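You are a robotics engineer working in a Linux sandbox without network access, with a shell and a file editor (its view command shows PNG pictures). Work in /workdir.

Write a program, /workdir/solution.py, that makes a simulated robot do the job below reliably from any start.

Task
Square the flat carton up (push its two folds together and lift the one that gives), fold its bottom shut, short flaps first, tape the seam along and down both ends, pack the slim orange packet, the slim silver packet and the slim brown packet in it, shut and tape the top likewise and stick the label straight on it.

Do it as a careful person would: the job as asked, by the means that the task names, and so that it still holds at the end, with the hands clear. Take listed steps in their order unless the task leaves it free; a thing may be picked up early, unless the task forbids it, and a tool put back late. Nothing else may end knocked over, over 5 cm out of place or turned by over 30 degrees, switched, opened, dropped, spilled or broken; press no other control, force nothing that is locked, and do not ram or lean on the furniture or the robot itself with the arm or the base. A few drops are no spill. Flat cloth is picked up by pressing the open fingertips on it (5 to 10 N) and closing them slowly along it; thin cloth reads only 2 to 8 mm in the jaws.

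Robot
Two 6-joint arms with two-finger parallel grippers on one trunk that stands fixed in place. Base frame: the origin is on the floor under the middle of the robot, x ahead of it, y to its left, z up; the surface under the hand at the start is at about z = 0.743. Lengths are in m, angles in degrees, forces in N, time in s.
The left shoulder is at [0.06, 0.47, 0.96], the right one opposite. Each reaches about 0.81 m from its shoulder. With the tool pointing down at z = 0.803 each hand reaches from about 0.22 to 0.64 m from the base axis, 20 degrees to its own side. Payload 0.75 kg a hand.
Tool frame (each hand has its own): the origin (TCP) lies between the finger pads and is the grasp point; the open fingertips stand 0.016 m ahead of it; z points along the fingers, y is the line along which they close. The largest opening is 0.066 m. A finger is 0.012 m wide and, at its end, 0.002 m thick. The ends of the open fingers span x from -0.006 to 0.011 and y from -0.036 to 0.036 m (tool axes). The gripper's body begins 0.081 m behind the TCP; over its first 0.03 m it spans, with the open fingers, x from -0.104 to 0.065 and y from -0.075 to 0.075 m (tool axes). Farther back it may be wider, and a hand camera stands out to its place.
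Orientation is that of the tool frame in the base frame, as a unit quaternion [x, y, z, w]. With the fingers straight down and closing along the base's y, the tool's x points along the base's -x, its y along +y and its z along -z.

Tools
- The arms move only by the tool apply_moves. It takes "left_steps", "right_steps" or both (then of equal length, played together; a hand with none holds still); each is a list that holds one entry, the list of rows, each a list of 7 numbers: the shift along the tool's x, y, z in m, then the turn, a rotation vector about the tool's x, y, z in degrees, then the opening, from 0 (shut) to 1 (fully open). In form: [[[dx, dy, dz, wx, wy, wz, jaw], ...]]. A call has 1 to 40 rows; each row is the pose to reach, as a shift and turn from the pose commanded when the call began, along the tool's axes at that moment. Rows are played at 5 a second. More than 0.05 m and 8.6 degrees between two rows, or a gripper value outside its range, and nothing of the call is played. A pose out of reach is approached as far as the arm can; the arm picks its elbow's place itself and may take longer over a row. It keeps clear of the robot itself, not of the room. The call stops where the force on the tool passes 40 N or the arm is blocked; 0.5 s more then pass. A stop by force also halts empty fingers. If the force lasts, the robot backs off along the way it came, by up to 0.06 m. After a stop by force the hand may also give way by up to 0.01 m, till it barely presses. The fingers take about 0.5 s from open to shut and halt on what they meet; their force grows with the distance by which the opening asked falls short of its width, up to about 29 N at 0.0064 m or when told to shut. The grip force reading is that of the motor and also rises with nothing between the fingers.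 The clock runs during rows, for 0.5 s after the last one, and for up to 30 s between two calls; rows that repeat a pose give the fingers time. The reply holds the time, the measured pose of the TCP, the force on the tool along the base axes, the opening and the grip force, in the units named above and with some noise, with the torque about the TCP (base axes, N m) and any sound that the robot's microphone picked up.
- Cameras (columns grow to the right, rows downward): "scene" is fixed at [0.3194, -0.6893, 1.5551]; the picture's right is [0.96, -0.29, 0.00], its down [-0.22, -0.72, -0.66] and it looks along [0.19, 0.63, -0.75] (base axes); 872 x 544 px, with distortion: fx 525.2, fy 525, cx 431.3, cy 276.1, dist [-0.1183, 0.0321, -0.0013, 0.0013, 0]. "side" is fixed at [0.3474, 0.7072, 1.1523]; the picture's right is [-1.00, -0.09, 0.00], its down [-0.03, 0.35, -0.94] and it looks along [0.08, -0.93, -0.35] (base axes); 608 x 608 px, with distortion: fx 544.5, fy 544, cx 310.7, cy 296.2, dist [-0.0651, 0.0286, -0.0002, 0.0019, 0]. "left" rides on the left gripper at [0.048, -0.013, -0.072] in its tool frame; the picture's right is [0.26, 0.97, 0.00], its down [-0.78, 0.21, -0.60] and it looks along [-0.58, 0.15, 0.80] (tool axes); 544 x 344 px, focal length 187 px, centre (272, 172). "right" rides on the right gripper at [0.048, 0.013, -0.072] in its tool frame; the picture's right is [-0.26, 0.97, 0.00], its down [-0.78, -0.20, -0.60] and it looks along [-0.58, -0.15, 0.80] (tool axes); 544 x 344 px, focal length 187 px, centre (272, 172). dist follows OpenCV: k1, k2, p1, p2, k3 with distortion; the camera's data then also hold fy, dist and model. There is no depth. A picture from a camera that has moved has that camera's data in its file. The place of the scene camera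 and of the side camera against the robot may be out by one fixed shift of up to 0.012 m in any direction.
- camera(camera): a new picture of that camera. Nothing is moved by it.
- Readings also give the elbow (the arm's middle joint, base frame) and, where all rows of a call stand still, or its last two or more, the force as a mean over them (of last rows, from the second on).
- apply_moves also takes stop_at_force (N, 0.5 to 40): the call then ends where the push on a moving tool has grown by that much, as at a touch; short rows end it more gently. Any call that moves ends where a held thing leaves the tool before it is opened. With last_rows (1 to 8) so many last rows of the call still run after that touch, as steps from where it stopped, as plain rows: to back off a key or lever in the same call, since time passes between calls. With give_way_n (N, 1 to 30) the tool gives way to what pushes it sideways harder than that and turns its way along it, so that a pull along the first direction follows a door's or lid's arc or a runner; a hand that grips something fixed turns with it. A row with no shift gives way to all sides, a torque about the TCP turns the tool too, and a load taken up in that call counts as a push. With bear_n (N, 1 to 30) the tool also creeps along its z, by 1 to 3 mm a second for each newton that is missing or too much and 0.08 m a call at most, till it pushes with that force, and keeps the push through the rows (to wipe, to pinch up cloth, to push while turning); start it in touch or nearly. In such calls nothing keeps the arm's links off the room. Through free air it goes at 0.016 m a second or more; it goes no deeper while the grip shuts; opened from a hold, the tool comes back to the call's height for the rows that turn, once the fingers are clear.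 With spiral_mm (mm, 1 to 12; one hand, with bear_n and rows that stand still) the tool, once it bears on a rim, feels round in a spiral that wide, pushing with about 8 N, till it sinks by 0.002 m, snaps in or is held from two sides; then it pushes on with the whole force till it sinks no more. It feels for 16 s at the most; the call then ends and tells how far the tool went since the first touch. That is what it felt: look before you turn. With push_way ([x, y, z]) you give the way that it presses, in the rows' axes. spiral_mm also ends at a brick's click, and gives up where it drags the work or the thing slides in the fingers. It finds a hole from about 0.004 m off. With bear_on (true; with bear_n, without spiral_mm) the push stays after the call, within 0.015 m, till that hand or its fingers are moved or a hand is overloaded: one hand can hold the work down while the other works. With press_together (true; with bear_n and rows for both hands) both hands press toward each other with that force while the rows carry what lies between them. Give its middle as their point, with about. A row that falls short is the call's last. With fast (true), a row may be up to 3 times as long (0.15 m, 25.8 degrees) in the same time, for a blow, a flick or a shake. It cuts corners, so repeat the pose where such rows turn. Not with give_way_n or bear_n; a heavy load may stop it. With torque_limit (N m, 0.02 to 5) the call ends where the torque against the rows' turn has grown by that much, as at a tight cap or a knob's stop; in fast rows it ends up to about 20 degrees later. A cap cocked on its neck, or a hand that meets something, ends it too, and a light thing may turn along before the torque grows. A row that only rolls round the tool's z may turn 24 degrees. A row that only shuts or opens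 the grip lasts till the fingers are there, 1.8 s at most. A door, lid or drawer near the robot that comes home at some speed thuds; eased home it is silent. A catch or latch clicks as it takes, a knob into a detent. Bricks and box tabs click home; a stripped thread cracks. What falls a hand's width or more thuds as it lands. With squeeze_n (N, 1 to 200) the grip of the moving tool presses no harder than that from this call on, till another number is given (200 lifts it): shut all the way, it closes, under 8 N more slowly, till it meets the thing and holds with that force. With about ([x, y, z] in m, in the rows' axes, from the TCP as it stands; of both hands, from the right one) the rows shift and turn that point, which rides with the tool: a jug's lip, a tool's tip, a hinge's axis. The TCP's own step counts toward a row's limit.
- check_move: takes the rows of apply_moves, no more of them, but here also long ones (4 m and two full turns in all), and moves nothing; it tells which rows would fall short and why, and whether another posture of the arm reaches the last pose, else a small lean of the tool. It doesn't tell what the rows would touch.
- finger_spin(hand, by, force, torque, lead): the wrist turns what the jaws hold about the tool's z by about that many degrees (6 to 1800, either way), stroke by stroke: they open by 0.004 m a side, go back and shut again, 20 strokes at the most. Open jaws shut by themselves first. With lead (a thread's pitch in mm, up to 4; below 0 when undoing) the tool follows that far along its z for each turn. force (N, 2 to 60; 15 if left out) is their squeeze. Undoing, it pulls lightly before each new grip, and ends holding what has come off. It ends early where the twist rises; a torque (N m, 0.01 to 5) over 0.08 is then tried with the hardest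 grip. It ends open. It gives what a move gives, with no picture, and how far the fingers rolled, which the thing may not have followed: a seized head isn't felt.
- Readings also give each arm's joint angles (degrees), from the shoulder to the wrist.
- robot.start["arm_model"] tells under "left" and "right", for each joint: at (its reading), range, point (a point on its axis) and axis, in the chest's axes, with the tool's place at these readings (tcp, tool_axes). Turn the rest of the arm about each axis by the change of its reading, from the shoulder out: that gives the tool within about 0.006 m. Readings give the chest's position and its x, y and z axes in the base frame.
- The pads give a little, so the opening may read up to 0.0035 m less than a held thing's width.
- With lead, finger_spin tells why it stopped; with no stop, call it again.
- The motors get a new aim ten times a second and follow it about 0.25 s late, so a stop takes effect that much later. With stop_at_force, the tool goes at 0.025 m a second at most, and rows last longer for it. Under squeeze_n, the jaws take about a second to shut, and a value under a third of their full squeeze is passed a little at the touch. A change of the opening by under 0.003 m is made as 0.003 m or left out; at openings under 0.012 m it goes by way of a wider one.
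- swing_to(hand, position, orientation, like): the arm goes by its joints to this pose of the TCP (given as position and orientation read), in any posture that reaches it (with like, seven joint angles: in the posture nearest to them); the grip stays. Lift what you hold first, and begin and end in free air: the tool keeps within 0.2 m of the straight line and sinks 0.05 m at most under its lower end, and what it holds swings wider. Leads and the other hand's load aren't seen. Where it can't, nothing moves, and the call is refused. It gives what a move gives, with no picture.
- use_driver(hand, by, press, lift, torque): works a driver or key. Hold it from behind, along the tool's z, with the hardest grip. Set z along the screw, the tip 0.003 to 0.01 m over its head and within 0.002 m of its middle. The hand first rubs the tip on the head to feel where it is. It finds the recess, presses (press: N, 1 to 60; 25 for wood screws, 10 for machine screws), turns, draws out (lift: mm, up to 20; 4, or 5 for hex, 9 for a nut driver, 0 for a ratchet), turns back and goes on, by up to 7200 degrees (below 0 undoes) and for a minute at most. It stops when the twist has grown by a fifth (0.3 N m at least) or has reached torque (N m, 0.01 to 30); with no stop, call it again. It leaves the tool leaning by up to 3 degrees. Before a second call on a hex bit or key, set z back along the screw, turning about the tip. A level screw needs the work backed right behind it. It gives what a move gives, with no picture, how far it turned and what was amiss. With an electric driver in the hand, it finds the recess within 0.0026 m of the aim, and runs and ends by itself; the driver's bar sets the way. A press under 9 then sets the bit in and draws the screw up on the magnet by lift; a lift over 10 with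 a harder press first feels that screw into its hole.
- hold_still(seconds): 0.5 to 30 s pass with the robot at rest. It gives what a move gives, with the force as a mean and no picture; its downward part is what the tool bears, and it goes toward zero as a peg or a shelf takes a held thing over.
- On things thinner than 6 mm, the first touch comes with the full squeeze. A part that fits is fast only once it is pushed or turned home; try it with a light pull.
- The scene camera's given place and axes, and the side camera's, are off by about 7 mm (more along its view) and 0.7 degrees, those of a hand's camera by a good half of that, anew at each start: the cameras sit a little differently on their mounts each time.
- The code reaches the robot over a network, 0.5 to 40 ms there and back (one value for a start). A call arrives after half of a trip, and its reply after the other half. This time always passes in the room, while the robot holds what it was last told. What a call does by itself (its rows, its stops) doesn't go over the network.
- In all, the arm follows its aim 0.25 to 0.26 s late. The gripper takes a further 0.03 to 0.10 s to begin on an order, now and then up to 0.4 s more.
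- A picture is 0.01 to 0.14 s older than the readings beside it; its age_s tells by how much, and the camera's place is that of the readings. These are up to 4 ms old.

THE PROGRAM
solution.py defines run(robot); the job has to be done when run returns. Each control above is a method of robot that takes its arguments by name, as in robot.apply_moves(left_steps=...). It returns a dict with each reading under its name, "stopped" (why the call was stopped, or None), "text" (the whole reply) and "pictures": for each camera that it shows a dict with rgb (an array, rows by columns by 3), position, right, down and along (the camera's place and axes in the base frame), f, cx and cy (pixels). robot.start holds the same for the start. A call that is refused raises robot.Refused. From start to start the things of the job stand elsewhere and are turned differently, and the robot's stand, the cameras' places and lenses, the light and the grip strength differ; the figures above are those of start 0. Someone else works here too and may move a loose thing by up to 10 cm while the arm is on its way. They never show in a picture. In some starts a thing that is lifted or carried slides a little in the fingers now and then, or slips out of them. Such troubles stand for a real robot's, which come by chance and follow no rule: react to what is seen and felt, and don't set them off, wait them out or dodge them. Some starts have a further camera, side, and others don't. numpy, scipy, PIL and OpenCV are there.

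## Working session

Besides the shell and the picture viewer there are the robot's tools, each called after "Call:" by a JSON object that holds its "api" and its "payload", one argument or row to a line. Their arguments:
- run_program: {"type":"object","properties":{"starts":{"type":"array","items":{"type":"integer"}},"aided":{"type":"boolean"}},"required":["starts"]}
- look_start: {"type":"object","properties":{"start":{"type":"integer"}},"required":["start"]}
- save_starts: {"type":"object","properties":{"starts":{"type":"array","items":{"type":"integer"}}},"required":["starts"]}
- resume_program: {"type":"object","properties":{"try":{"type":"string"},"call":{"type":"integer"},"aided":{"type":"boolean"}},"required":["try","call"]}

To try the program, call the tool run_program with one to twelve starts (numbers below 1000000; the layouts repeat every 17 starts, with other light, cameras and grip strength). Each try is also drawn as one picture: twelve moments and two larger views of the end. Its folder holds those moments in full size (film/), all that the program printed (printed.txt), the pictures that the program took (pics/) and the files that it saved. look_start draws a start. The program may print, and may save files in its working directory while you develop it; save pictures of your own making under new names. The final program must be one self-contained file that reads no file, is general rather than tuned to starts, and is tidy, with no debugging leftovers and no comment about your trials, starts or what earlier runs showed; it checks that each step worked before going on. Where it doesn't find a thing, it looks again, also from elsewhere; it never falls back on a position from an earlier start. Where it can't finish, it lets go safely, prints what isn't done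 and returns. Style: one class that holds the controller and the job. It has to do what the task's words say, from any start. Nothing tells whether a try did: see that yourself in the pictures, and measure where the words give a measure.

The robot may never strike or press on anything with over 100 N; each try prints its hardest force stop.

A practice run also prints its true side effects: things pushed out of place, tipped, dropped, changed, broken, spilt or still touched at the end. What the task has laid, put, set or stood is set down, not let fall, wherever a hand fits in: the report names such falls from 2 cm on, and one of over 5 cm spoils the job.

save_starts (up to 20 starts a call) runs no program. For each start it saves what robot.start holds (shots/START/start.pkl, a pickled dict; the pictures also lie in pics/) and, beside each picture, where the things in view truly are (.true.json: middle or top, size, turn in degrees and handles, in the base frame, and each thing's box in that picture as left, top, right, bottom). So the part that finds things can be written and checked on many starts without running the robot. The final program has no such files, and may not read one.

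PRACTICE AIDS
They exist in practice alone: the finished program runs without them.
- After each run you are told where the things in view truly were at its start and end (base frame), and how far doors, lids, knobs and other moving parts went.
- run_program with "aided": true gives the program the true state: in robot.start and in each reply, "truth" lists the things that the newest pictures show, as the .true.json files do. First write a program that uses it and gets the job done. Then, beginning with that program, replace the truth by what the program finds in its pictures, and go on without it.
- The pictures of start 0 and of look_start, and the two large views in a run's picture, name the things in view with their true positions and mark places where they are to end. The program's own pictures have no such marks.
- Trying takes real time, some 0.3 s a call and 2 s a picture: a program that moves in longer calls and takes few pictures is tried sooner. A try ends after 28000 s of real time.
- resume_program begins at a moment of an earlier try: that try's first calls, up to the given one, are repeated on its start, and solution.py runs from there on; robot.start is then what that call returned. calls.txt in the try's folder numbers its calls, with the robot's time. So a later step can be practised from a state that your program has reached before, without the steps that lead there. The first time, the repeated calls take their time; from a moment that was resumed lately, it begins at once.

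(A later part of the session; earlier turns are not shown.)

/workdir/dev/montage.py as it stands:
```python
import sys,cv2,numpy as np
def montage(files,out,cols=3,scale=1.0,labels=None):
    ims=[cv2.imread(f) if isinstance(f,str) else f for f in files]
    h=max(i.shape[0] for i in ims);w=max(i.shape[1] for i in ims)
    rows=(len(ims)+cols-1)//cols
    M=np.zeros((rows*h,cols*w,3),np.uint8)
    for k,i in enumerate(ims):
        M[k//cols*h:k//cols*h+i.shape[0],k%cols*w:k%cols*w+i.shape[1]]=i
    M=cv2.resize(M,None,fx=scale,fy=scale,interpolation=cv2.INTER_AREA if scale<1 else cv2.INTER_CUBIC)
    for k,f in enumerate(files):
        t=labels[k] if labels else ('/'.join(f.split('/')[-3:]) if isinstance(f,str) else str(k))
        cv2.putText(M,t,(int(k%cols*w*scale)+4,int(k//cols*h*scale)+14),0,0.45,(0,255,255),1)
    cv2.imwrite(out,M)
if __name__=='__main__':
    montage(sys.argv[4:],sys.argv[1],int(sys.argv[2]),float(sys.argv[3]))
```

```bash
cd /workdir; ls -R runs/002_start0; cat runs/002_start0/calls.txt; grep -v '^left\|^chest' runs/002_start0/printed.txt | cut -c1-420 | head -120
```

```text
runs/002_start0:
calls.txt
film
film.png
pics
printed.txt
solution.py

runs/002_start0/film:
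00_0s.png
01_0s.png
02_6s.png
03_6s.png
04_6s.png
05_6s.png
06_14s.png
07_14s.png
08_16s.png
09_16s.png
10_18s.png
11_18s.png

runs/002_start0/pics:
000_left.json
000_left.png
000_right.json
000_right.png
000_scene.json
000_scene.png
000_side.json
000_side.png
002_right.json
002_right.png
005_right.json
005_right.png
008_right.json
008_right.png
009_scene.json
009_scene.png
016_scene.json
016_scene.png
017_right.json
017_right.png
1 3.1 s apply_moves
2 3.2 s camera
3 3.2 s check_move
4 4.7 s apply_moves
5 4.8 s camera
6 5.9 s apply_moves
7 5.9 s camera
8 5.9 s camera
9 7.9 s apply_moves
10 13.6 s apply_moves
11 15.1 s hold_still
12 15.8 s apply_moves
13 15.8 s check_move
14 15.9 s camera
15 15.9 s camera
16 16.6 s apply_moves
17 17.9 s swing_to
/workdir/runs/002_start0
['stopped', 'text', 'time_s', 'left_position', 'left_orientation', 'left_wrist_force', 'left_ft_torque', 'left_gripper_width', 'left_gripper_force', 'left_joint angles', 'left_elbow', 'right_position', 'right_orientation', 'right_wrist_force', 'right_ft_torque', 'right_gripper_width', 'right_gripper_force', 'right_joint angles', 'right_elbow', 'chest position', 'chest axes', 'truth', 'pictures', 'arm_model']
--- right [ 0.42 -0.5   0.98] 13 1.6271262168884277 ['stopped', 'text', 'time_s', 'left_position', 'left_orientation', 'left_wrist_force', 'left_ft_torque', 'left_gripper_width', 'left_gripper_force', 'left_joint angles', 'left_elbow', 'right_position', 'right_orientation', 'right_wrist_force', 'right_ft_torque', 'right_gripper_width', 'right_gripper_force', 'right_joint angles', 'right_elbow', "right joints allow a 
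time_s: 3.1
right_position: [0.4161, -0.4967, 0.977]
right_orientation: [0.0, 1.0, 0.009, -0.006]
right_wrist_force: [-2.5, -0.8, -1.2]
right_ft_torque: [-0.03, 0.03, -0.03]
right_gripper_width: 0.066
right_gripper_force: 0.2
right_joint angles: [-4.8, 2.2, 0.0, 103.4, 0.9, 75.2, -5.1]
right_elbow: [0.1309, -0.4761, 1.257]
right joints allow a turn about the tool's z of: [180.0, -170.0]
taken
[{'name': 'flat carton', 'centre': [0.492, -0.134, 0.744], 'size': [0.24, 0.101, 0.004], 'yaw': -95.0, 'tilt': 0, 'foot_top_z': [0.743, 0.746]}, {'name': 'slim orange packet', 'centre': [0.389, 0.081, 0.754], 'size': [0.136, 0.053, 0.023], 'yaw': -105.0, 'tilt': 0, 'foot_top_z': [0.743, 0.766]}, {'name': 'flat carton inside', 'top': [0.447, -0.13, 0.831], 'size': [0.228, 0.158], 'yaw': -95.0}, {'name': 'slim silver p
{'stopped': None, 'text': 'right hand would fall short: row 2 (row 2: the arm is stretched; short by 0.267 m and 0.0 degrees; no clear posture reaches the last pose from here)', 'right hand would fall short': 'row 2 (row 2: the arm is stretched; short by 0.267 m and 0.0 degrees; no clear posture reaches the last pose from here)', 'truth': [{'name': 'flat carton', 'centre': [0.492, -0.134, 0.744], 'size': [0.24, 0.101
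--- right [ 0.52 -0.55  0.9 ] 5 0.8006782531738281 ['stopped', 'text', 'time_s', 'left_position', 'left_orientation', 'left_wrist_force', 'left_ft_torque', 'left_gripper_width', 'left_gripper_force', 'left_joint angles', 'left_elbow', 'right_position', 'right_orientation', 'right_wrist_force', 'right_ft_torque', 'right_gripper_width', 'right_gripper_force', 'right_joint angles', 'right_elbow', "right joints allow a t
time_s: 4.7
right_position: [0.516, -0.5424, 0.8955]
right_orientation: [-0.002, 1.0, 0.01, -0.008]
right_wrist_force: [-3.3, 1.1, 0.5]
right_ft_torque: [-0.01, 0.05, 0.01]
right_gripper_width: 0.066
right_gripper_force: 0.1
right_joint angles: [-9.5, 26.1, 0.0, 85.0, 1.0, 70.0, -10.1]
right_elbow: [0.2432, -0.5011, 1.203]
right joints allow a turn about the tool's z of: [180.0, -160.0]
--- right [ 0.58 -0.56  0.85] 3 0.6299490928649902 ['stopped', 'text', 'time_s', 'left_position', 'left_orientation', 'left_wrist_force', 'left_ft_torque', 'left_gripper_width', 'left_gripper_force', 'left_joint angles', 'left_elbow', 'right_position', 'right_orientation', 'right_wrist_force', 'right_ft_torque', 'right_gripper_width', 'right_gripper_force', 'right_joint angles', 'right_elbow', "right joints allow a t
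time_s: 5.9
right_position: [0.5772, -0.5538, 0.8445]
right_orientation: [-0.003, 1.0, 0.01, -0.007]
right_wrist_force: [-4.0, -0.1, 0.2]
right_ft_torque: [-0.03, -0.05, 0.01]
right_gripper_width: 0.066
right_gripper_force: 0.1
right_joint angles: [-9.6, 41.8, 0.0, 67.6, 1.1, 71.5, -10.2]
right_elbow: [0.301, -0.5111, 1.1442]
right joints allow a turn about the tool's z of: [180.0, -160.0]
--- right [ 0.4  -0.48  0.85] 7 1.11025071144104 ['stopped', 'text', 'time_s', 'left_position', 'left_orientation', 'left_wrist_force', 'left_ft_torque', 'left_gripper_width', 'left_gripper_force', 'left_joint angles', 'left_elbow', 'right_position', 'right_orientation', 'right_wrist_force', 'right_ft_torque', 'right_gripper_width', 'right_gripper_force', 'right_joint angles', 'right_elbow', "right joints allow a tur
time_s: 7.9
right_position: [0.4008, -0.4786, 0.8439]
right_orientation: [-0.002, 1.0, 0.01, -0.006]
right_wrist_force: [2.2, -1.4, -1.0]
right_ft_torque: [-0.03, 0.03, 0.06]
right_gripper_width: 0.0
right_gripper_force: 22.0
right_joint angles: [-2.1, 11.6, 0.0, 119.8, 1.6, 49.5, -3.4]
right_elbow: [0.1789, -0.4739, 1.2422]
right joints allow a turn about the tool's z of: [170.0, -170.0]
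--- right [ 0.4  -0.48  0.73] 31 2.924515724182129 ['stopped', 'text', 'time_s', 'left_position', 'left_orientation', 'left_wrist_force', 'left_ft_torque', 'left_gripper_width', 'left_gripper_force', 'left_joint angles', 'left_elbow', 'right_position', 'right_orientation', 'right_wrist_force', 'right_ft_torque', 'right_gripper_width', 'right_gripper_force', 'right_joint angles', 'right_elbow', "right joints allow a t
time_s: 13.6
right_position: [0.4021, -0.4757, 0.7592]
right_orientation: [0.003, 1.0, 0.01, 0.001]
right_wrist_force: [1.1, -1.4, 4.5]
right_ft_torque: [-0.04, 0.12, 0.0]
right_gripper_width: 0.0
right_gripper_force: 22.4
right_joint angles: [-1.6, 24.1, 0.0, 122.5, 1.9, 33.4, -3.0]
right_elbow: [0.237, -0.4749, 1.2092]
right joints allow a turn about the tool's z of: [180.0, -170.0]
stopped in row 26 (right hand): the force on the tool changed by as much as was asked; the commanded pose now lies on the row's line, as far along as the tool got
time_s: 15.1
right_position: [0.402, -0.4757, 0.7593]
right_orientation: [0.001, 1.0, 0.009, 0.001]
right_wrist_force: [2.6, -1.3, 3.8]
right_mean force: [2.11, -0.38, 3.05]
right_ft_torque: [-0.02, -0.05, 0.01]
right_gripper_width: 0.0
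right_gripper_force: 22.2
right_joint angles: [-1.5, 24.1, 0.0, 122.5, 1.9, 33.4, -3.0]
right_elbow: [0.237, -0.4749, 1.2092]
time_s: 15.8
right_position: [0.402, -0.4757, 0.7593]
right_orientation: [0.001, 1.0, 0.009, 0.001]
right_wrist_force: [2.2, -0.2, 2.9]
right_mean force: [2.54, -0.1, 2.84]
right_ft_torque: [0.02, -0.06, -0.01]
right_gripper_width: 0.0
right_gripper_force: 21.7
right_joint angles: [-1.5, 24.1, 0.0, 122.5, 1.9, 33.4, -3.0]
right_elbow: [0.237, -0.4749, 1.2092]
right joints allow a turn about the tool's z of: [180.0, -170.0]
every row is in reach
time_s: 16.6
right_position: [0.3979, -0.4749, 0.7943]
right_orientation: [-0.002, 1.0, 0.01, -0.005]
right_wrist_force: [1.1, -1.0, -1.3]
right_ft_torque: [0.0, -0.01, 0.05]
right_gripper_width: 0.0
right_gripper_force: 21.8
right_joint angles: [-1.5, 18.2, 0.0, 122.5, 1.8, 40.0, -3.1]
right_elbow: [0.21, -0.474, 1.226]
right joints allow a turn about the tool's z of: [170.0, -170.0]
time_s: 17.9
right_position: [0.3959, -0.3031, 0.9356]
right_orientation: [0.001, 1.0, -0.008, -0.017]
right_wrist_force: [0.4, -0.5, -1.2]
right_ft_torque: [0.05, -0.02, 0.03]
right_gripper_width: 0.0
right_gripper_force: 22.0
right_joint angles: [26.4, 8.7, 0.0, 103.3, 0.1, 70.1, 26.4]
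right_elbow: [0.153, -0.424, 1.2478]
```

```bash
cd /workdir; R=runs/002_start0; python3 dev/montage.py v/a.png 2 1.6 $R/pics/002_right.png $R/pics/005_right.png $R/pics/008_right.png $R/pics/017_right.png; grep -o "'pictures'.*" $R/printed.txt | cut -c1-100; python3 -c "
import cv2,glob
for f in sorted(glob.glob('$R/film/*'))+['$R/film.png']: print(f,cv2.imread(f).shape)"; grep -o "'name': '[a-z ]*'" $R/printed.txt | sort | uniq -c
```

```text
'pictures', 'arm_model']
'pictures'] []
'pictures': {}}
'pictures'] []
'pictures'] []
'pictures'] []
'pictures'] []
runs/002_start0/film/00_0s.png (400, 640, 3)
runs/002_start0/film/01_0s.png (400, 640, 3)
runs/002_start0/film/02_6s.png (400, 640, 3)
runs/002_start0/film/03_6s.png (400, 640, 3)
runs/002_start0/film/04_6s.png (400, 640, 3)
runs/002_start0/film/05_6s.png (400, 640, 3)
runs/002_start0/film/06_14s.png (400, 640, 3)
runs/002_start0/film/07_14s.png (400, 640, 3)
runs/002_start0/film/08_16s.png (400, 640, 3)
runs/002_start0/film/09_16s.png (400, 640, 3)
runs/002_start0/film/10_18s.png (400, 640, 3)
runs/002_start0/film/11_18s.png (400, 640, 3)
runs/002_start0/film.png (1000, 1280, 3)
      2 'name': 'flat carton back bottom flap'
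      2 'name': 'flat carton back top flap'
      2 'name': 'flat carton back wall'
      2 'name': 'flat carton front bottom flap'
      2 'name': 'flat carton inside'
      2 'name': 'flat carton left bottom flap'
      2 'name': 'flat carton left wall'
      2 'name': 'flat carton right bottom flap'
      2 'name': 'flat carton right top flap'
      2 'name': 'flat carton right wall'
      2 'name': 'flat carton'
      2 'name': 'label'
      2 'name': 'red tape gun'
      2 'name': 'slim brown packet'
      2 'name': 'slim orange packet'
      2 'name': 'slim silver packet'
```

View /workdir/v/a.png

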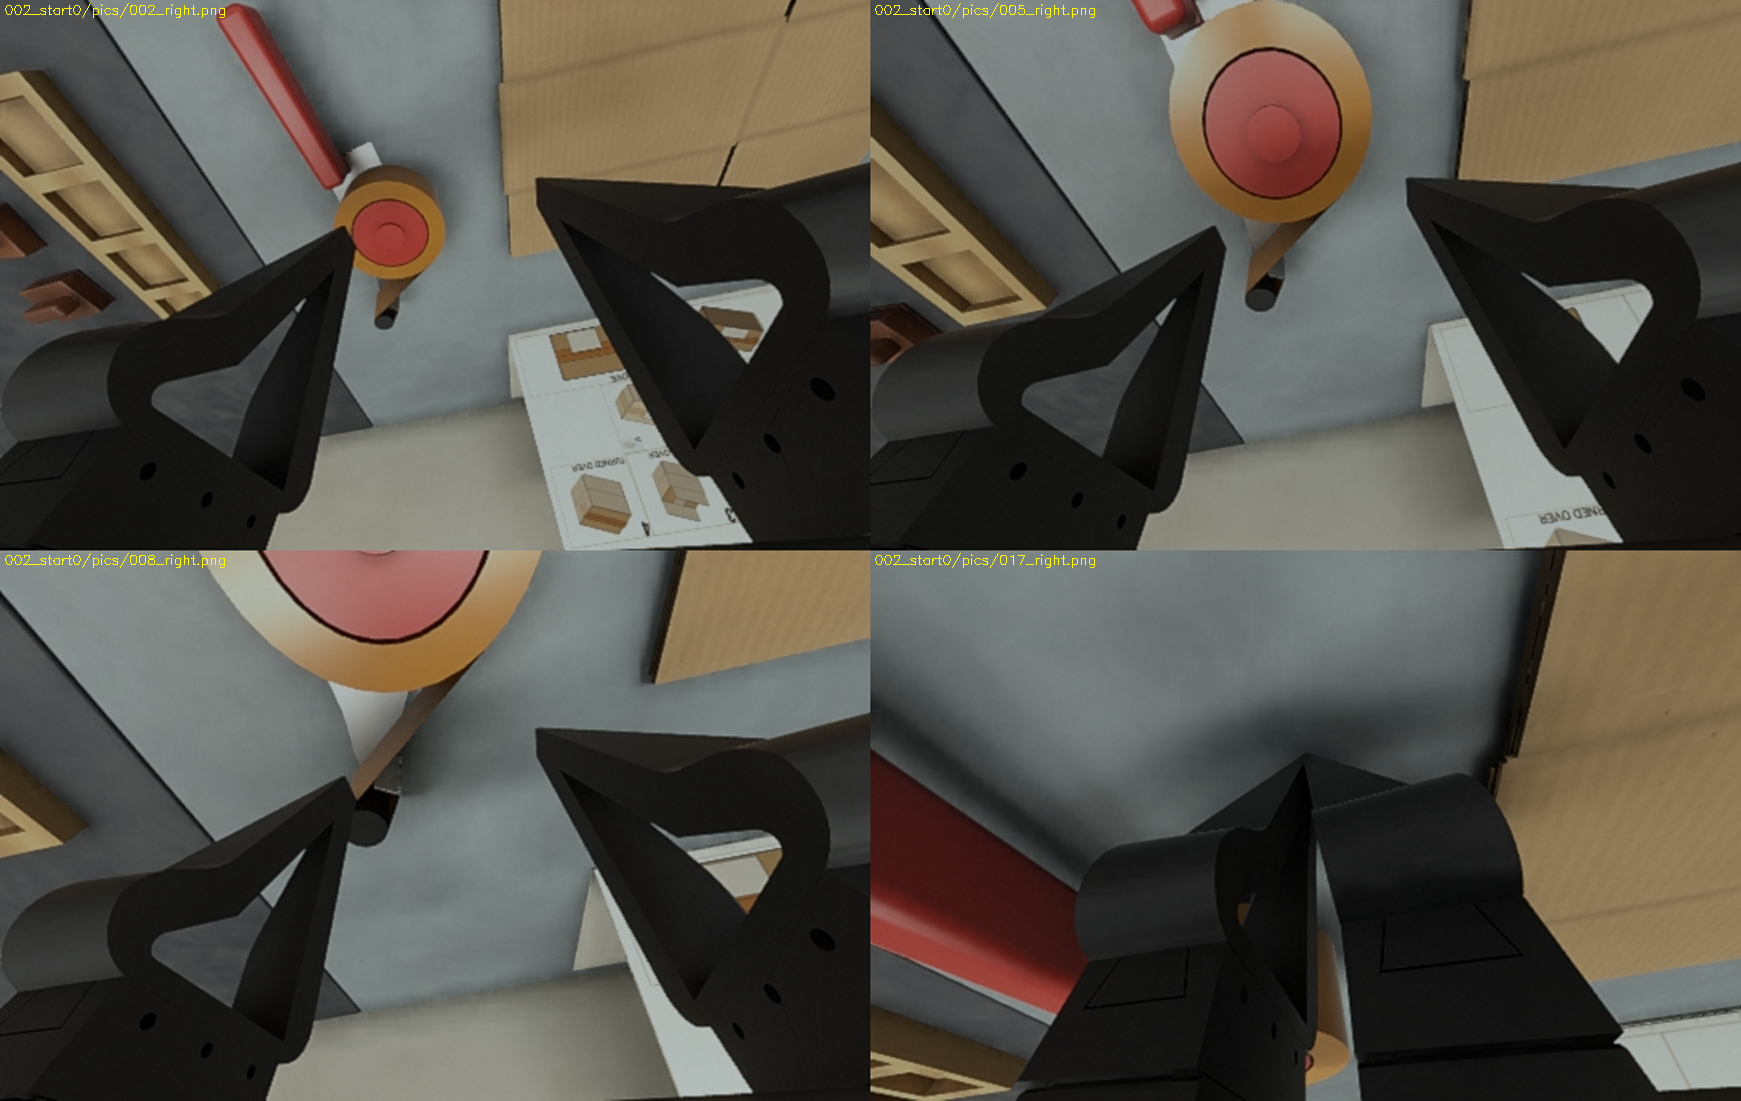

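View /workdir/runs/002_start0/film.png

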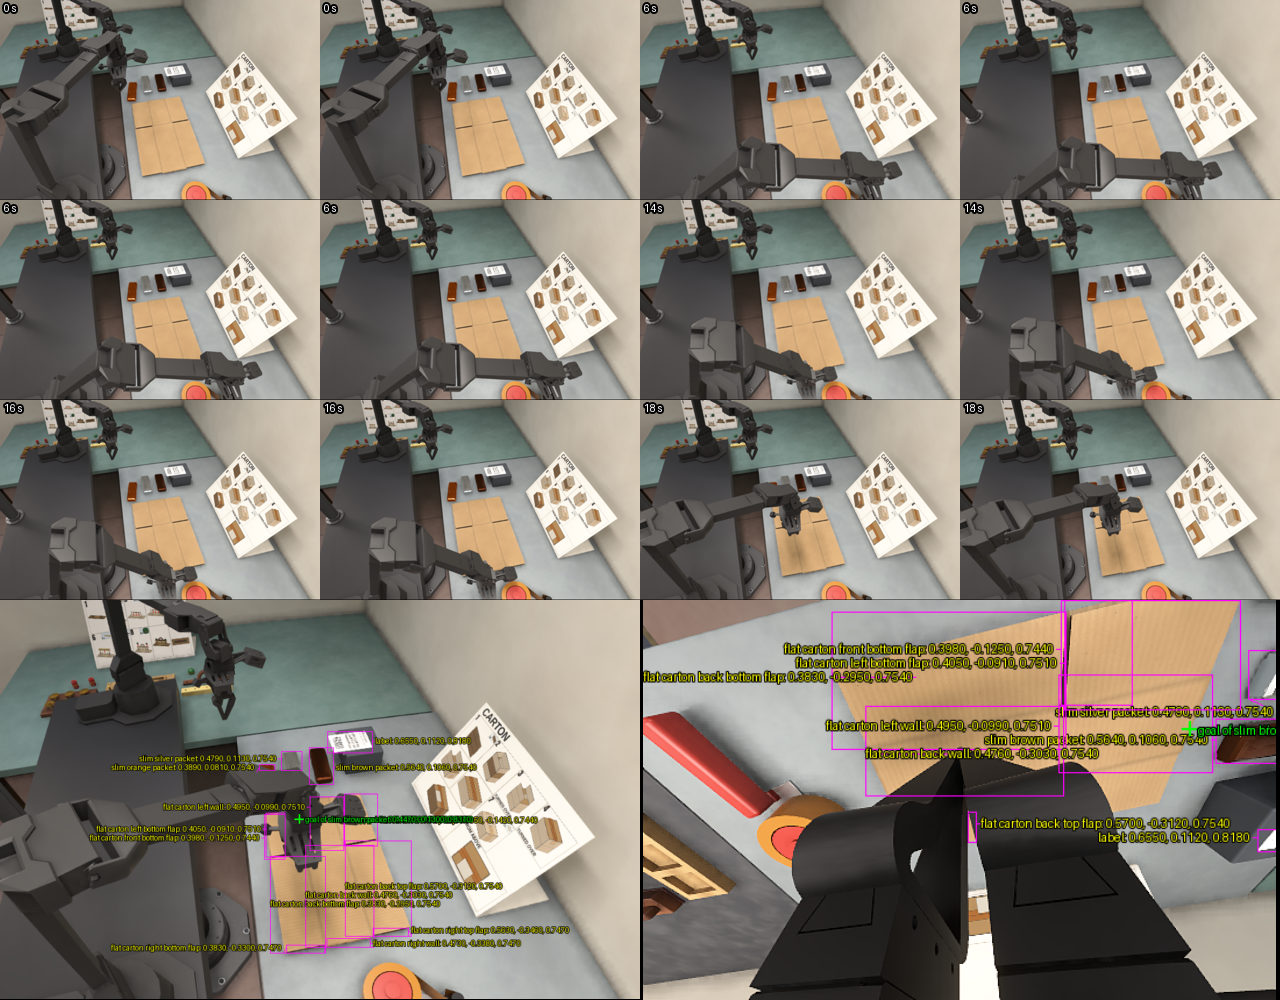

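```bash
cd /workdir; grep -o "{'name': 'red tape gun'[^}]*}" runs/002_start0/printed.txt | head -1
cat > dev/tools.py <<'E'
"""offline helpers: load pictures, project, rectify"""
import json,cv2,numpy as np
def load(f):
    f=f.replace('.png','').replace('.json','')
    c=json.load(open(f+'.json'))
    for k in('position','right','down','along'): c[k]=np.array(c[k])
    c['rgb']=cv2.imread(f+'.png')[:,:,::-1].copy()
    return c
def project(c,P):
    P=np.asarray(P,float); d=P-c['position']
    z=d@c['along']; x=d@c['right']/z; y=d@c['down']/z
    if 'dist' in c:
        k1,k2,p1,p2,k3=c['dist']; r2=x*x+y*y; g=1+k1*r2+k2*r2*r2+k3*r2**3
        x,y=x*g+2*p1*x*y+p2*(r2+2*x*x),y*g+p1*(r2+2*y*y)+2*p2*x*y
    uv=np.stack([c['cx']+c['f']*x,c['cy']+c.get('fy',c['f'])*y],-1)
    uv[z<=0]=-1e4
    return uv
def rectify(c,o,ex,ey,xr,yr,res=0.0005,grid=0.01):
    """picture on the plane o+a*ex+b*ey ; a to the right, b up"""
    a=np.arange(xr[0],xr[1],res); b=np.arange(yr[1],yr[0],-res)
    A,B=np.meshgrid(a,b)
    P=np.array(o)+A[...,None]*np.array(ex)+B[...,None]*np.array(ey)
    uv=(project(c,P)-0.5).astype(np.float32)
    im=cv2.remap(c['rgb'][:,:,::-1].copy(),uv[...,0],uv[...,1],cv2.INTER_CUBIC)
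    if grid:
        ov=im.copy()
        for g in np.arange(np.ceil(xr[0]/grid),xr[1]/grid):
            x=int(round((g*grid-xr[0])/res)); cv2.line(ov,(x,0),(x,im.shape[0]),(0,255,255) if g%5==0 else (255,255,255),1)
        for g in np.arange(np.ceil(yr[0]/grid),yr[1]/grid):
            y=int(round((yr[1]-g*grid)/res)); cv2.line(ov,(0,y),(im.shape[1],y),(0,255,255) if g%5==0 else (255,255,255),1)
        im=cv2.addWeighted(im,0.75,ov,0.25,0)
        for g in np.arange(np.ceil(xr[0]/grid),xr[1]/grid):
            if g%5==0: cv2.putText(im,'%d'%round(g*grid*1000),(int((g*grid-xr[0])/res)+2,12),0,0.4,(0,255,0),1)
        for g in np.arange(np.ceil(yr[0]/grid),yr[1]/grid):
            if g%5==0: cv2.putText(im,'%d'%round(g*grid*1000),(2,int((yr[1]-g*grid)/res)-2),0,0.4,(0,255,0),1)
    return im
E
cat > dev/core.py <<'E'
import numpy as np, pickle, os, re, time, cv2
from scipy.spatial.transform import Rotation as Rot
np.set_printoptions(precision=4,suppress=True,linewidth=200)
HANDS=('left','right')
def unit(v): v=np.asarray(v,float); return v/np.linalg.norm(v)
def pose(p=(0,0,0),R=np.eye(3)):
    T=np.eye(4); T[:3,:3]=R; T[:3,3]=p; return T
def rot(axis,deg):
    if isinstance(axis,str): axis=np.eye(3)['xyz'.index(axis)]
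    return Rot.from_rotvec(unit(axis)*np.radians(deg)).as_matrix()
def turn(axis,deg): return pose(R=rot(axis,deg))
def shift(x=0,y=0,z=0): return pose((x,y,z))
def inv(T): return pose(-T[:3,:3].T@T[:3,3],T[:3,:3].T)
def at(T,p): return np.asarray(p,float)@T[:3,:3].T+T[:3,3]
def aim(z,x=None,y=None):
    z=unit(z)
    if x is not None:
        y=unit(np.cross(z,x)); x=np.cross(y,z)
    else:
        x=unit(np.cross(y,z)); y=np.cross(z,x)
    return np.stack([x,y,z],1)
def gap(A,B):
    return np.linalg.norm(A[:3,3]-B[:3,3]),np.degrees(Rot.from_matrix(A[:3,:3].T@B[:3,:3]).magnitude())
def blend(A,B,s):
    rv=Rot.from_matrix(A[:3,:3].T@B[:3,:3]).as_rotvec()
    return pose(A[:3,3]*(1-s)+B[:3,3]*s,A[:3,:3]@Rot.from_rotvec(rv*s).as_matrix())
UP,FORE,HAND,CROOK=0.3059,0.300,0.1998,11.23
LO=np.array([-175,-104,2,-175,-105,-175.]);HI=np.array([175,70,178,175,126,175.])
def sgn(h): return np.array([-1,1,1,-1,1,-1.]) if h=='left' else np.ones(6)
def shoulder(h): return np.array([0.06,0.47 if h=='left' else -0.47,0.96])
def chain(h,q):
    q=np.asarray(q)*sgn(h)
    R=rot('z',q[0]); e=shoulder(h)+R@rot('y',q[1]+CROOK)[:,2]*UP
    R=R@rot('y',q[1]+q[2]); w=e+R[:,2]*FORE
    R=R@rot('z',q[3])@rot('y',q[4])@rot('z',q[5])
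    return e,w,pose(w+R[:,2]*HAND,R)
def fk(h,q): return chain(h,q)[2]
def ik_all(h,T):
    w=T[:3,3]-T[:3,2]*HAND-shoulder(h); d=np.linalg.norm(w)
    if d>UP+FORE-0.003: return []
    q1=np.degrees(np.arctan2(w[1],w[0]))
    bend=180-np.degrees(np.arccos((UP**2+FORE**2-d*d)/(2*UP*FORE)))
    q2=np.degrees(np.arctan2(np.hypot(w[0],w[1]),w[2])-np.arccos((UP**2+d*d-FORE**2)/(2*UP*d)))-CROOK
    q3=bend+CROOK
    M=(rot('z',q1)@rot('y',q2+q3)).T@T[:3,:3]
    b=np.degrees(np.arccos(np.clip(M[2,2],-1,1))); a=np.degrees(np.arctan2(M[1,2],M[0,2])); c=np.degrees(np.arctan2(M[2,1],-M[2,0]))
    out=[]
    for s in((a,b,c),(a+180,-b,c+180)):
        q=((np.array([q1,q2,q3,*s])+180)%360-180)*sgn(h)
        if np.all(q>LO) and np.all(q<HI): out.append(q)
    return out
def ik(h,T,near):
    c=ik_all(h,T)
    return min(c,key=lambda q:np.abs(q-near).sum()) if c else None
class Bot:
    def __init__(s,robot,state=None):
        s.robot=robot; s.r=robot.start; s.n=0; s.log=[]
        s.cmd={h:s.read(h) for h in HANDS}; s.jaw={h:1.0 for h in HANDS}; s.T={}; s.m={}
        if state:
            d=pickle.load(open(state,'rb')); s.__dict__.update(d)
        s.note(s.r)
    def note(s,r):
        for t in r.get('truth') or []: s.T[t['name']]=t
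    def save(s,tag=''):
        pickle.dump({k:getattr(s,k) for k in('cmd','jaw','n','T','m')},open(f'state_{s.n}.pkl','wb')); print('CHECKPOINT',s.n,tag,'t',s.r['time_s'])
        pickle.dump(s.log,open('log.pkl','wb'))
    def call(s,name,**kw):
        s.n+=1
        r=getattr(s.robot,name)(**kw); s.note(r)
        if 'left_position' in r: s.r=r
        for l in r['text'].split('\n'):
            if not re.match(r'(left_|right_|chest|time_s|taken|(left|right) joints allow)',l): print('   >>',s.n,l)
        return r
    def read(s,h): return pose(s.r[h+'_position'],Rot.from_quat(s.r[h+'_orientation']).as_matrix())
    def q(s,h): return np.delete(np.array(s.r[h+'_joint angles']),2)
    def force(s,h): return np.array(s.r.get(h+'_mean force',s.r[h+'_wrist_force']))
    def rep(s,tag='',hands=HANDS):
        for h in ([hands] if isinstance(hands,str) else hands):
            M=s.read(h); e=np.degrees(Rot.from_matrix(M[:3,:3]@s.cmd[h][:3,:3].T).as_rotvec())
            print(f'{s.n} {tag} {h[0]} p{M[:3,3].round(3)} err{((M[:3,3]-s.cmd[h][:3,3])*1000).round(0)} {e.round(1)} F{s.force(h).round(1)} w{s.r[h+"_gripper_width"]} g{s.r[h+"_gripper_force"]} q{s.q(h).round(0)}')
    def play(s,left=None,right=None,jaw=None,**kw):
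        P={h:list(p) for h,p in(('left',left),('right',right)) if p is not None}
        n=max(map(len,P.values()))
        for h in P:
            P[h]+=[P[h][-1]]*(n-len(P[h]))
            if jaw is not None: s.jaw[h]=jaw[h] if isinstance(jaw,dict) else jaw
        for i in range(0,n,40):
            a={}
            for h in P:
                I=inv(s.cmd[h]); rows=[]
                for T in P[h][i:i+40]:
                    D=I@T; rows.append([float(x) for x in(*D[:3,3],*Rot.from_matrix(D[:3,:3]).as_rotvec(degrees=True),s.jaw[h])])
                a[h+'_steps']=[rows]
            r=s.call('apply_moves',**a,**kw)
            if r['stopped']:
                m=re.search(r'row (\d+)',r['text']); k=int(m.group(1))-1 if m else 0
                for h in P:
                    seg=[s.cmd[h]]+P[h][i:i+40]; A,B=seg[k],seg[k+1]; d=B[:3,3]-A[:3,3]
                    t=(s.read(h)[:3,3]-A[:3,3])@d/(d@d) if d@d>1e-10 else 1
                    s.cmd[h]=blend(A,B,np.clip(t,0,1)); s.cmd[h][:3,3]=A[:3,3]+d*t
                return False
            for h in P: s.cmd[h]=P[h][i:i+40][-1]
            s.log.append((s.n,{h:s.cmd[h].copy() for h in HANDS},{k:v for k,v in r.items() if k not in('text','truth','pictures')}))
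        return True
    def path(s,h,Ts,v=0.15,w=40,about=None):
        out=[]; A=s.cmd[h]; O=np.eye(4) if about is None else pose(about)
        for B in Ts:
            d,a=gap(A@O,B@O); d+=np.radians(a)*np.linalg.norm(O[:3,3])*0.7
            n=int(max(d/(v*0.2),a/(w*0.2)))+1
            out+=[blend(A@O,B@O,(k+1)/n)@inv(O) for k in range(n)]; A=B
        return out
    def go(s,left=None,right=None,v=0.15,w=40,about=None,**kw):
        P={h:s.path(h,T if isinstance(T,list) else [T],v,w,about) for h,T in(('left',left),('right',right)) if T is not None}
        return s.play(**P,**kw)
    def settle(s,n=1,**want):
        for _ in range(n):
            P={}
            for h,T in want.items():
                M=s.read(h); C=s.cmd[h]
                P[h]=pose(C[:3,3]+0.8*(T[:3,3]-M[:3,3]),Rot.from_rotvec(0.8*Rot.from_matrix(T[:3,:3]@M[:3,:3].T).as_rotvec()).as_matrix()@C[:3,:3])
            s.go(**P)
    def swing(s,h,T,near=None):
        q=ik(h,T,s.q(h) if near is None else np.array(near))
        if q is None: raise RuntimeError('no ik')
        r=s.call('swing_to',hand=h,position=T[:3,3].tolist(),orientation=Rot.from_matrix(T[:3,:3]).as_quat().tolist(),like=np.insert(q,2,0).tolist())
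        s.cmd[h]=T
    def grip(s,h,j,rows=1,**kw): return s.play(**{h:[s.cmd[h]]*rows},jaw=j,**kw)
    def hold(s,t=0.5): return s.call('hold_still',seconds=t)
    def pic(s,*cams,tag=''):
        for c in cams:
            p=s.call('camera',camera=c)['pictures'][c]
            import json
            f=f'p{s.n:03d}_{c}_{tag}'
            cv2.imwrite(f+'.png',p['rgb'][:,:,::-1])
            d={k:(v.tolist() if hasattr(v,'tolist') else v) for k,v in p.items() if k!='rgb'}
            d['tcp']={h:s.read(h).tolist() for h in HANDS}; d['q']={h:s.q(h).tolist() for h in HANDS}; d['width']={h:s.r[h+'_gripper_width'] for h in HANDS}; d['truth']=s.T
            json.dump(d,open(f+'.json','w'))
        return p
    def carton(s):
        t=s.T['flat carton']
        print('   carton',t['centre'],t['yaw'],t['tilt'],{k.replace('flat carton ','').replace(' flap','').replace('bottom','B').replace('top','T'):v['now'] for k,v in sorted(s.T.items()) if 'now' in v and 'carton' in k})
E
cat > solution.py <<'E'
import sys
def run(robot):
    sys.path.insert(0,'/workdir/dev')
    src=open('/workdir/dev/exp.py').read()
    open('exp_used.py','w').write(src)
    g={}
    exec(compile(src,'exp.py','exec'),g)
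    g['run'](robot)
E
python3 - <<'E'
import sys; sys.path.insert(0,'/workdir/dev')
from core import *
for s in (0,3,14):
  S=pickle.load(open(f'shots/{s}/start.pkl','rb'))
  for h in HANDS:
    q=np.delete(S['arm_model'][h]['at'],2); T=fk(h,q)
    print(T[:3,3]-S[h+'_position'],gap(T,pose(S[h+'_position'],Rot.from_quat(S[h+'_orientation']).as_matrix())),ik(h,T,q)-q)
E
```

```text
{'name': 'red tape gun', 'centre': [0.467, -0.564, 0.772], 'size': [0.307, 0.125, 0.058], 'yaw': 5.0, 'tilt': 0, 'foot_top_z': [0.743, 0.801], 'handles': [[0.375, -0.59, 0.772]]}
[-0.      0.0003 -0.0001] (np.float64(0.0002831178795883252), np.float64(0.09599355785476373)) [ 0.  0.  0.  0. -0. -0.]
[-0.0001  0.0001  0.    ] (np.float64(0.00010340644570551661), np.float64(0.13378553234919213)) [ 0.  0. -0.  0.  0. -0.]
[-0.      0.     -0.0002] (np.float64(0.0001837778971326901), np.float64(0.0319954834849625)) [ 0. -0.  0. -0.  0.  0.]
[ 0.      0.0002 -0.    ] (np.float64(0.0001805310910823877), np.float64(0.1085193375947625)) [ 0. -0. -0.  0.  0.  0.]
[ 0.     -0.0001 -0.0003] (np.float64(0.0003331270232522365), np.float64(0.10707634671719926)) [-0. -0.  0.  0. -0. -0.]
[-0.     -0.0001 -0.0001] (np.float64(0.00014997480295299452), np.float64(0.15286832454280755)) [ 0. -0.  0. -0. -0.  0.]
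```

```bash
cd /workdir; cat > dev/exp.py <<'E'
from core import *
def run(robot):
    b=Bot(robot); T=b.T
    c=np.array(T['flat carton']['centre']); z0=T['flat carton']['foot_top_z'][0]
    u=np.array(T['flat carton back wall']['pivot'])-c; u[2]=0; u=unit(u); Z=np.array([0,0,1.]); v=np.cross(Z,u); c[2]=z0
    b.m.update(c=c,u=u,v=v,z0=z0)
    def tip(a,z,lean,bv=0):
        # lean>0: hand leans to +u
        d=-Z*np.cos(np.radians(lean))-u*np.sin(np.radians(lean))
        return pose(c+u*a+v*bv+Z*z-d*0.016,aim(d,x=-v))
    b.swing('right',tip(0.30,0.10,20)); b.swing('left',tip(-0.135,0.10,-35))
    b.go(left=tip(-0.128,0.03,-35),right=tip(0.292,0.04,25),jaw={'left':0,'right':0.3}); b.rep()
    L=tip(-0.126,0.012,-35); R=tip(0.290,0.018,25)
    b.go(left=L,right=R); b.settle(left=L,right=R); b.rep()
    offL=b.cmd['left'][:3,3]-L[:3,3]; offR=b.cmd['right'][:3,3]-R[:3,3]
    b.go(left=pose(offL)@tip(-0.126,-0.004,-35),right=pose(offR)@tip(0.290,0.007,35),v=0.03); b.rep()
    b.pic('right','left','side'); b.carton(); b.save()
    def arc(a,r=0.170):
        lean=35+a*0.25
        return pose(offR)@tip(0.12+r*np.cos(np.radians(a)),0.004+r*np.sin(np.radians(a)),lean)
    b.go(right=arc(1,0.158),v=0.03); b.rep('push'); b.pic('right'); b.carton()
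    for a0,a1 in((2,20),(20,50),(50,80),(80,95)):
        b.go(right=[arc(a,0.160) for a in np.arange(a0+3,a1+1,3)],v=0.06); b.rep(a1); b.pic('scene'); b.carton()
    b.pic('right','left','side'); b.save()
    b.go(right=[arc(a,0.165) for a in np.arange(92,50,-3)]+[arc(50,0.22)],v=0.06); b.rep(); b.pic('scene'); b.carton()
    b.hold(5); b.pic('scene'); b.carton(); b.save()
E
```

```text
(no output)
```

Call:
{"api": "run_program", "payload": {
  "starts": [10],
  "aided": true
}}

```text
start 10: the program ran to its end; ended at 27 s after 26 calls; force stops 0; side effects: none; picture: runs/003_start10/film.png
truly, at the start (base frame, m): flat carton middle [0.413, 0.0, 0.746], turned -82.0 degrees; slim orange packet middle [0.299, 0.311, 0.756], turned 91.0 degrees; flat carton inside top [0.369, -0.006, 0.833], turned -82.0 degrees; slim silver packet middle [0.405, 0.243, 0.756], turned -92.0 degrees; slim brown packet middle [0.491, 0.248, 0.756], turned -85.0 degrees; label middle [0.588, 0.278, 0.82], turned -69.0 degrees; flat carton left bottom flap middle [0.319, 0.022, 0.753], turned to 0.0 degrees (shut 90.0, open 0.0); flat carton front bottom flap middle [0.32, -0.013, 0.746], turned to 0.0 degrees (shut 90.0, open 0.0); flat carton left wall middle [0.408, 0.035, 0.753], turned to 2.0 degrees (shut 90.0, open 0.0); flat carton back bottom flap middle [0.344, -0.181, 0.756], turned to 0.0 degrees (shut 90.0, open 0.0); flat carton back wall middle [0.437, -0.168, 0.756], turned to 178.0 degrees (shut 90.0, open 0.0); flat carton left top flap middle [0.497, 0.047, 0.753], turned to 0.0 degrees (shut 90.0, open 0.0); flat carton front top flap middle [0.506, 0.013, 0.746], turned to 0.0 degrees (shut 90.0, open 0.0); flat carton right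 bottom flap middle [0.352, -0.215, 0.749], turned to -0.0 degrees (shut 90.0, open 0.0); flat carton right wall middle [0.441, -0.203, 0.749], turned to 2.0 degrees (shut 90.0, open 0.0); flat carton back top flap middle [0.529, -0.155, 0.756], turned to 0.0 degrees (shut 90.0, open 0.0)
truly, at the end (base frame, m): flat carton middle [0.413, 0.006, 0.746], turned -83.0 degrees; slim orange packet middle [0.299, 0.311, 0.756], turned 91.0 degrees; flat carton inside top [0.369, 0.001, 0.833], turned -83.0 degrees; slim silver packet middle [0.405, 0.243, 0.756], turned -92.0 degrees; slim brown packet middle [0.491, 0.248, 0.756], turned -85.0 degrees; label middle [0.588, 0.278, 0.82], turned -69.0 degrees; flat carton left wall middle [0.409, 0.041, 0.753], turned to 2.0 degrees (shut 90.0, open 0.0); flat carton left top flap middle [0.498, 0.052, 0.753], turned to 0.0 degrees (shut 90.0, open 0.0); flat carton left bottom flap middle [0.32, 0.03, 0.753], turned to 0.0 degrees (shut 90.0, open 0.0); flat carton front top flap middle [0.506, 0.018, 0.746], turned to -0.0 degrees (shut 90.0, open 0.0); flat carton front bottom flap middle [0.32, -0.005, 0.746], turned to 0.0 degrees (shut 90.0, open 0.0); flat carton right wall middle [0.438, -0.197, 0.749], turned to 2.0 degrees (shut 90.0, open 0.0); flat carton back wall middle [0.434, -0.162, 0.756], turned to 178.0 degrees (shut 90.0, open 0.0); flat carton right bottom flap middle [0.349, -0.208, 0.749], turned to -0.0 degrees (shut 90.0, open 0.0); flat carton right top flap middle [0.528, -0.186, 0.749], turned to -0.0 degrees (shut 90.0, open 0.0); flat carton back bottom flap middle [0.341, -0.174, 0.756], turned to 0.0 degrees (shut 90.0, open 0.0)
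truly, parts that move: flat carton left bottom flap turns from 90 (shut) to 0 (open) degrees: 0 at the start, 0 to 0 on the way, 0 at the end; flat carton front bottom flap turns from 90 (shut) to 0 (open) degrees: 0 at the start, 0 to 0 on the way, 0 at the end; flat carton left wall turns from 90 (shut) to 0 (open) degrees: 2 at the start, 2 to 2 on the way, 2 at the end; flat carton back bottom flap turns from 90 (shut) to 0 (open) degrees: 0 at the start, 0 to 0 on the way, 0 at the end; flat carton back wall turns from 90 (shut) to 0 (open) degrees: 178 at the start, 178 to 178 on the way, 178 at the end; flat carton left top flap turns from 90 (shut) to 0 (open) degrees: 0 at the start, 0 to 0 on the way, 0 at the end; flat carton front top flap turns from 90 (shut) to 0 (open) degrees: 0 at the start, 0 to 0 on the way, -0 at the end; flat carton right bottom flap turns from 90 (shut) to 0 (open) degrees: -0 at the start, -0 to -0 on the way, -0 at the end
2. -15.] [-0.6  1.3  0.4] F[ 2.4  0.5 -1.5] w0.0201 g0.0 q[  9.  33. 104.  50.  56. -33.]
   carton [0.413, 0.006, 0.746] -83.0 0 {'back B': 0.0, 'back T': 0.0, 'back wall': 178.0, 'front B': 0.0, 'front T': -0.0, 'left B': 0.0, 'left T': 0.0, 'left wall': 2.0, 'right B': -0.0, 'right T': -0.0, 'right wall': 2.0}
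14 50 l p[0.393 0.135 0.755] err[-4.  6. -3.] [0.4 1.1 0.3] F[-6.1  6.7 10.1] w0.0 g25.8 q[ 35.  36. 111.  71.  27. -20.]
14 50 r p[ 0.44  -0.236  0.867] err[ -7.  -4. -17.] [-1.   2.   0.2] F[ 0.   0.7 -2.4] w0.0201 g0.1 q[ 13.  27. 104.  56.  62. -28.]
   carton [0.413, 0.006, 0.746] -83.0 0 {'back B': 0.0, 'back T': 0.0, 'back wall': 178.0, 'front B': 0.0, 'front T': -0.0, 'left B': 0.0, 'left T': 0.0, 'left wall': 2.0, 'right B': -0.0, 'right T': -0.0, 'right wall': 2.0}
16 80 l p[0.393 0.135 0.755] err[-4.  6. -3.] [0.4 1.1 0.3] F[-5.7  6.4 10.9] w0.0 g25.7 q[ 35.  36. 111.  71.  27. -20.]
16 80 r p[ 0.433 -0.164  0.904] err[ -5.  -5. -14.] [-1.1  1.5 -0. ] F[-2.2 -0.2 -0.4] w0.0201 g0.1 q[ 20.  26. 101.  65.  61. -25.]
   carton [0.413, 0.006, 0.746] -83.0 0 {'back B': 0.0, 'back T': 0.0, 'back wall': 178.0, 'front B': 0.0, 'front T': -0.0, 'left B': 0.0, 'left T': 0.0, 'left wall': 2.0, 'right B': -0.0, 'right T': -0.0, 'right wall': 2.0}
18 95 l p[0.393 0.135 0.755] err[-4.  6. -3.] [0.4 1.1 0.3] F[-6.   5.8 10.9] w0.0 g25.6 q[ 35.  36. 111.  71.  27. -20.]
18 95 r p[ 0.428 -0.123  0.91 ] err[ -4.  -5. -10.] [-0.9  1.5 -0.2] F[-2.5 -1.3  0.1] w0.0201 g0.1 q[ 24.  28.  99.  71.  60. -26.]
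   carton [0.413, 0.006, 0.746] -83.0 0 {'back B': 0.0, 'back T': 0.0, 'back wall': 178.0, 'front B': 0.0, 'front T': -0.0, 'left B': 0.0, 'left T': 0.0, 'left wall': 2.0, 'right B': -0.0, 'right T': -0.0, 'right wall': 2.0}
CHECKPOINT 22  t 16.6
23  l p[0.393 0.135 0.755] err[-4.  6. -3.] [0.4 1.1 0.3] F[-5.5  5.8  8.4] w0.0 g25.7 q[ 35.  36. 111.  71.  27. -20.]
23  r p[ 0.446 -0.27   0.914] err[ -7.   0. -17.] [-0.4  2.3  0.2] F[-0.5  0.7 -2.5] w0.0201 g0.0 q[  8.  22. 102.  52.  70. -25.]
   carton [0.413, 0.006, 0.746] -83.0 0 {'back B': 0.0, 'back T': 0.0, 'back wall': 178.0, 'front B': 0.0, 'front T': -0.0, 'left B': 0.0, 'left T': 0.0, 'left wall': 2.0, 'right B': -0.0, 'right T': -0.0, 'right wall': 2.0}
   carton [0.413, 0.006, 0.746] -83.0 0 {'back B': 0.0, 'back T': 0.0, 'back wall': 178.0, 'front B': 0.0, 'front T': -0.0, 'left B': 0.0, 'left T': 0.0, 'left wall': 2.0, 'right B': -0.0, 'right T': -0.0, 'right wall': 2.0}
CHECKPOINT 26  t 26.6
```

```bash
cd /workdir; R=runs/003_start10; head -16 $R/printed.txt | cut -c1-170; ls $R; python3 dev/montage.py v/a.png 2 1.3 $R/p00*png $R/p01[01]*png
cat > solution.py <<'E'
import sys, traceback
def run(robot):
    sys.path.insert(0,'/workdir/dev')
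    src=open('/workdir/dev/exp.py').read()
    open('exp_used.py','w').write(src)
    g={}
    out=sys.stdout; sys.stdout=open('out.txt','w',buffering=1)
    try:
        exec(compile(src,'exp.py','exec'),g)
        g['run'](robot)
    except Exception:
        print(traceback.format_exc()); print(traceback.format_exc()[-700:],file=out)
    sys.stdout=out
E
```

```text
3  l p[0.392 0.14  0.784] err[-2.  4. -4.] [ 0.7  0.6 -0.1] F[-0.7 -0.1  0.2] w0.0 g25.5 q[ 34.  31. 112.  64.  28. -13.]
3  r p[ 0.452 -0.295  0.797] err[-2.  1. -2.] [-0.5  0.3  0.1] F[ 1.1 -0.2  1.7] w0.0201 g0.1 q[ 13.  30. 105.  34.  49. -18.]
5  l p[0.393 0.136 0.767] err[-5.  7. -8.] [0.9 1.3 0.5] F[-1.3  2.2  1.3] w0.0 g24.9 q[ 35.  34. 111.  70.  27. -18.]
5  r p[ 0.451 -0.294  0.775] err[-5.  0. -5.] [-0.2  1.1  0. ] F[-0.9 -0.1  1.1] w0.0201 g0.0 q[ 13.  33. 105.  36.  46. -21.]
6  l p[0.394 0.135 0.755] err[-4.  6. -3.] [0.5 1.  0.3] F[-5.6  5.9  9. ] w0.0 g25.2 q[ 35.  36. 111.  71.  26. -20.]
6  r p[ 0.459 -0.292  0.78 ] err[ 3.  4. 12.] [ 0.  -1.5  0.5] F[-9.8 -1.5 25.8] w0.0201 g0.0 q[  9.  35. 104.  48.  50. -35.]
   carton [0.412, 0.0, 0.746] -82.0 0 {'back B': 0.0, 'back T': 0.0, 'back wall': 178.0, 'front B': 0.0, 'front T': 0.0, 'left B': 0.0, 'left T': 0.0, 'left wall': 2.0, '
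CHECKPOINT 9  t 7.2
10 push l p[0.394 0.135 0.755] err[-4.  6. -3.] [0.5 1.  0.3] F[-5.9  4.9  8.2] w0.0 g26.2 q[ 35.  36. 111.  71.  26. -20.]
10 push r p[ 0.462 -0.29   0.78 ] err[ 7. -6. 13.] [-0.1 -1.8 -0.5] F[-10.4  -4.7  27. ] w0.0201 g0.1 q[  9.  35. 104.  49.  50. -34.]
   carton [0.412, 0.0, 0.746] -82.0 0 {'back B': 0.0, 'back T': 0.0, 'back wall': 178.0, 'front B': 0.0, 'front T': 0.0, 'left B': 0.0, 'left T': 0.0, 'left wall': 2.0, '
12 20 l p[0.393 0.135 0.755] err[-4.  6. -3.] [0.4 1.1 0.3] F[-5.7  7.2 11.3] w0.0 g25.8 q[ 35.  36. 111.  71.  27. -20.]
12 20 r p[ 0.449 -0.28   0.804] err[ -5.  -2. -15.] [-0.6  1.3  0.4] F[ 2.4  0.5 -1.5] w0.0201 g0.0 q[  9.  33. 104.  50.  56. -33.]
   carton [0.413, 0.006, 0.746] -83.0 0 {'back B': 0.0, 'back T': 0.0, 'back wall': 178.0, 'front B': 0.0, 'front T': -0.0, 'left B': 0.0, 'left T': 0.0, 'left wall': 2.0
14 50 l p[0.393 0.135 0.755] err[-4.  6. -3.] [0.4 1.1 0.3] F[-6.1  6.7 10.1] w0.0 g25.8 q[ 35.  36. 111.  71.  27. -20.]
14 50 r p[ 0.44  -0.236  0.867] err[ -7.  -4. -17.] [-1.   2.   0.2] F[ 0.   0.7 -2.4] w0.0201 g0.1 q[ 13.  27. 104.  56.  62. -28.]
calls.txt
exp_used.py
film
film.png
log.pkl
p007_right_.json
p007_right_.png
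p008_left_.json
p008_left_.png
p009_side_.json
p009_side_.png
p011_right_.json
p011_right_.png
p013_scene_.json
p013_scene_.png
p015_scene_.json
p015_scene_.png
p017_scene_.json
p017_scene_.png
p019_scene_.json
p019_scene_.png
p020_right_.json
p020_right_.png
p021_left_.json
p021_left_.png
p022_side_.json
p022_side_.png
p024_scene_.json
p024_scene_.png
p026_scene_.json
p026_scene_.png
pics
printed.txt
solution.py
state_22.pkl
state_26.pkl
state_9.pkl
```

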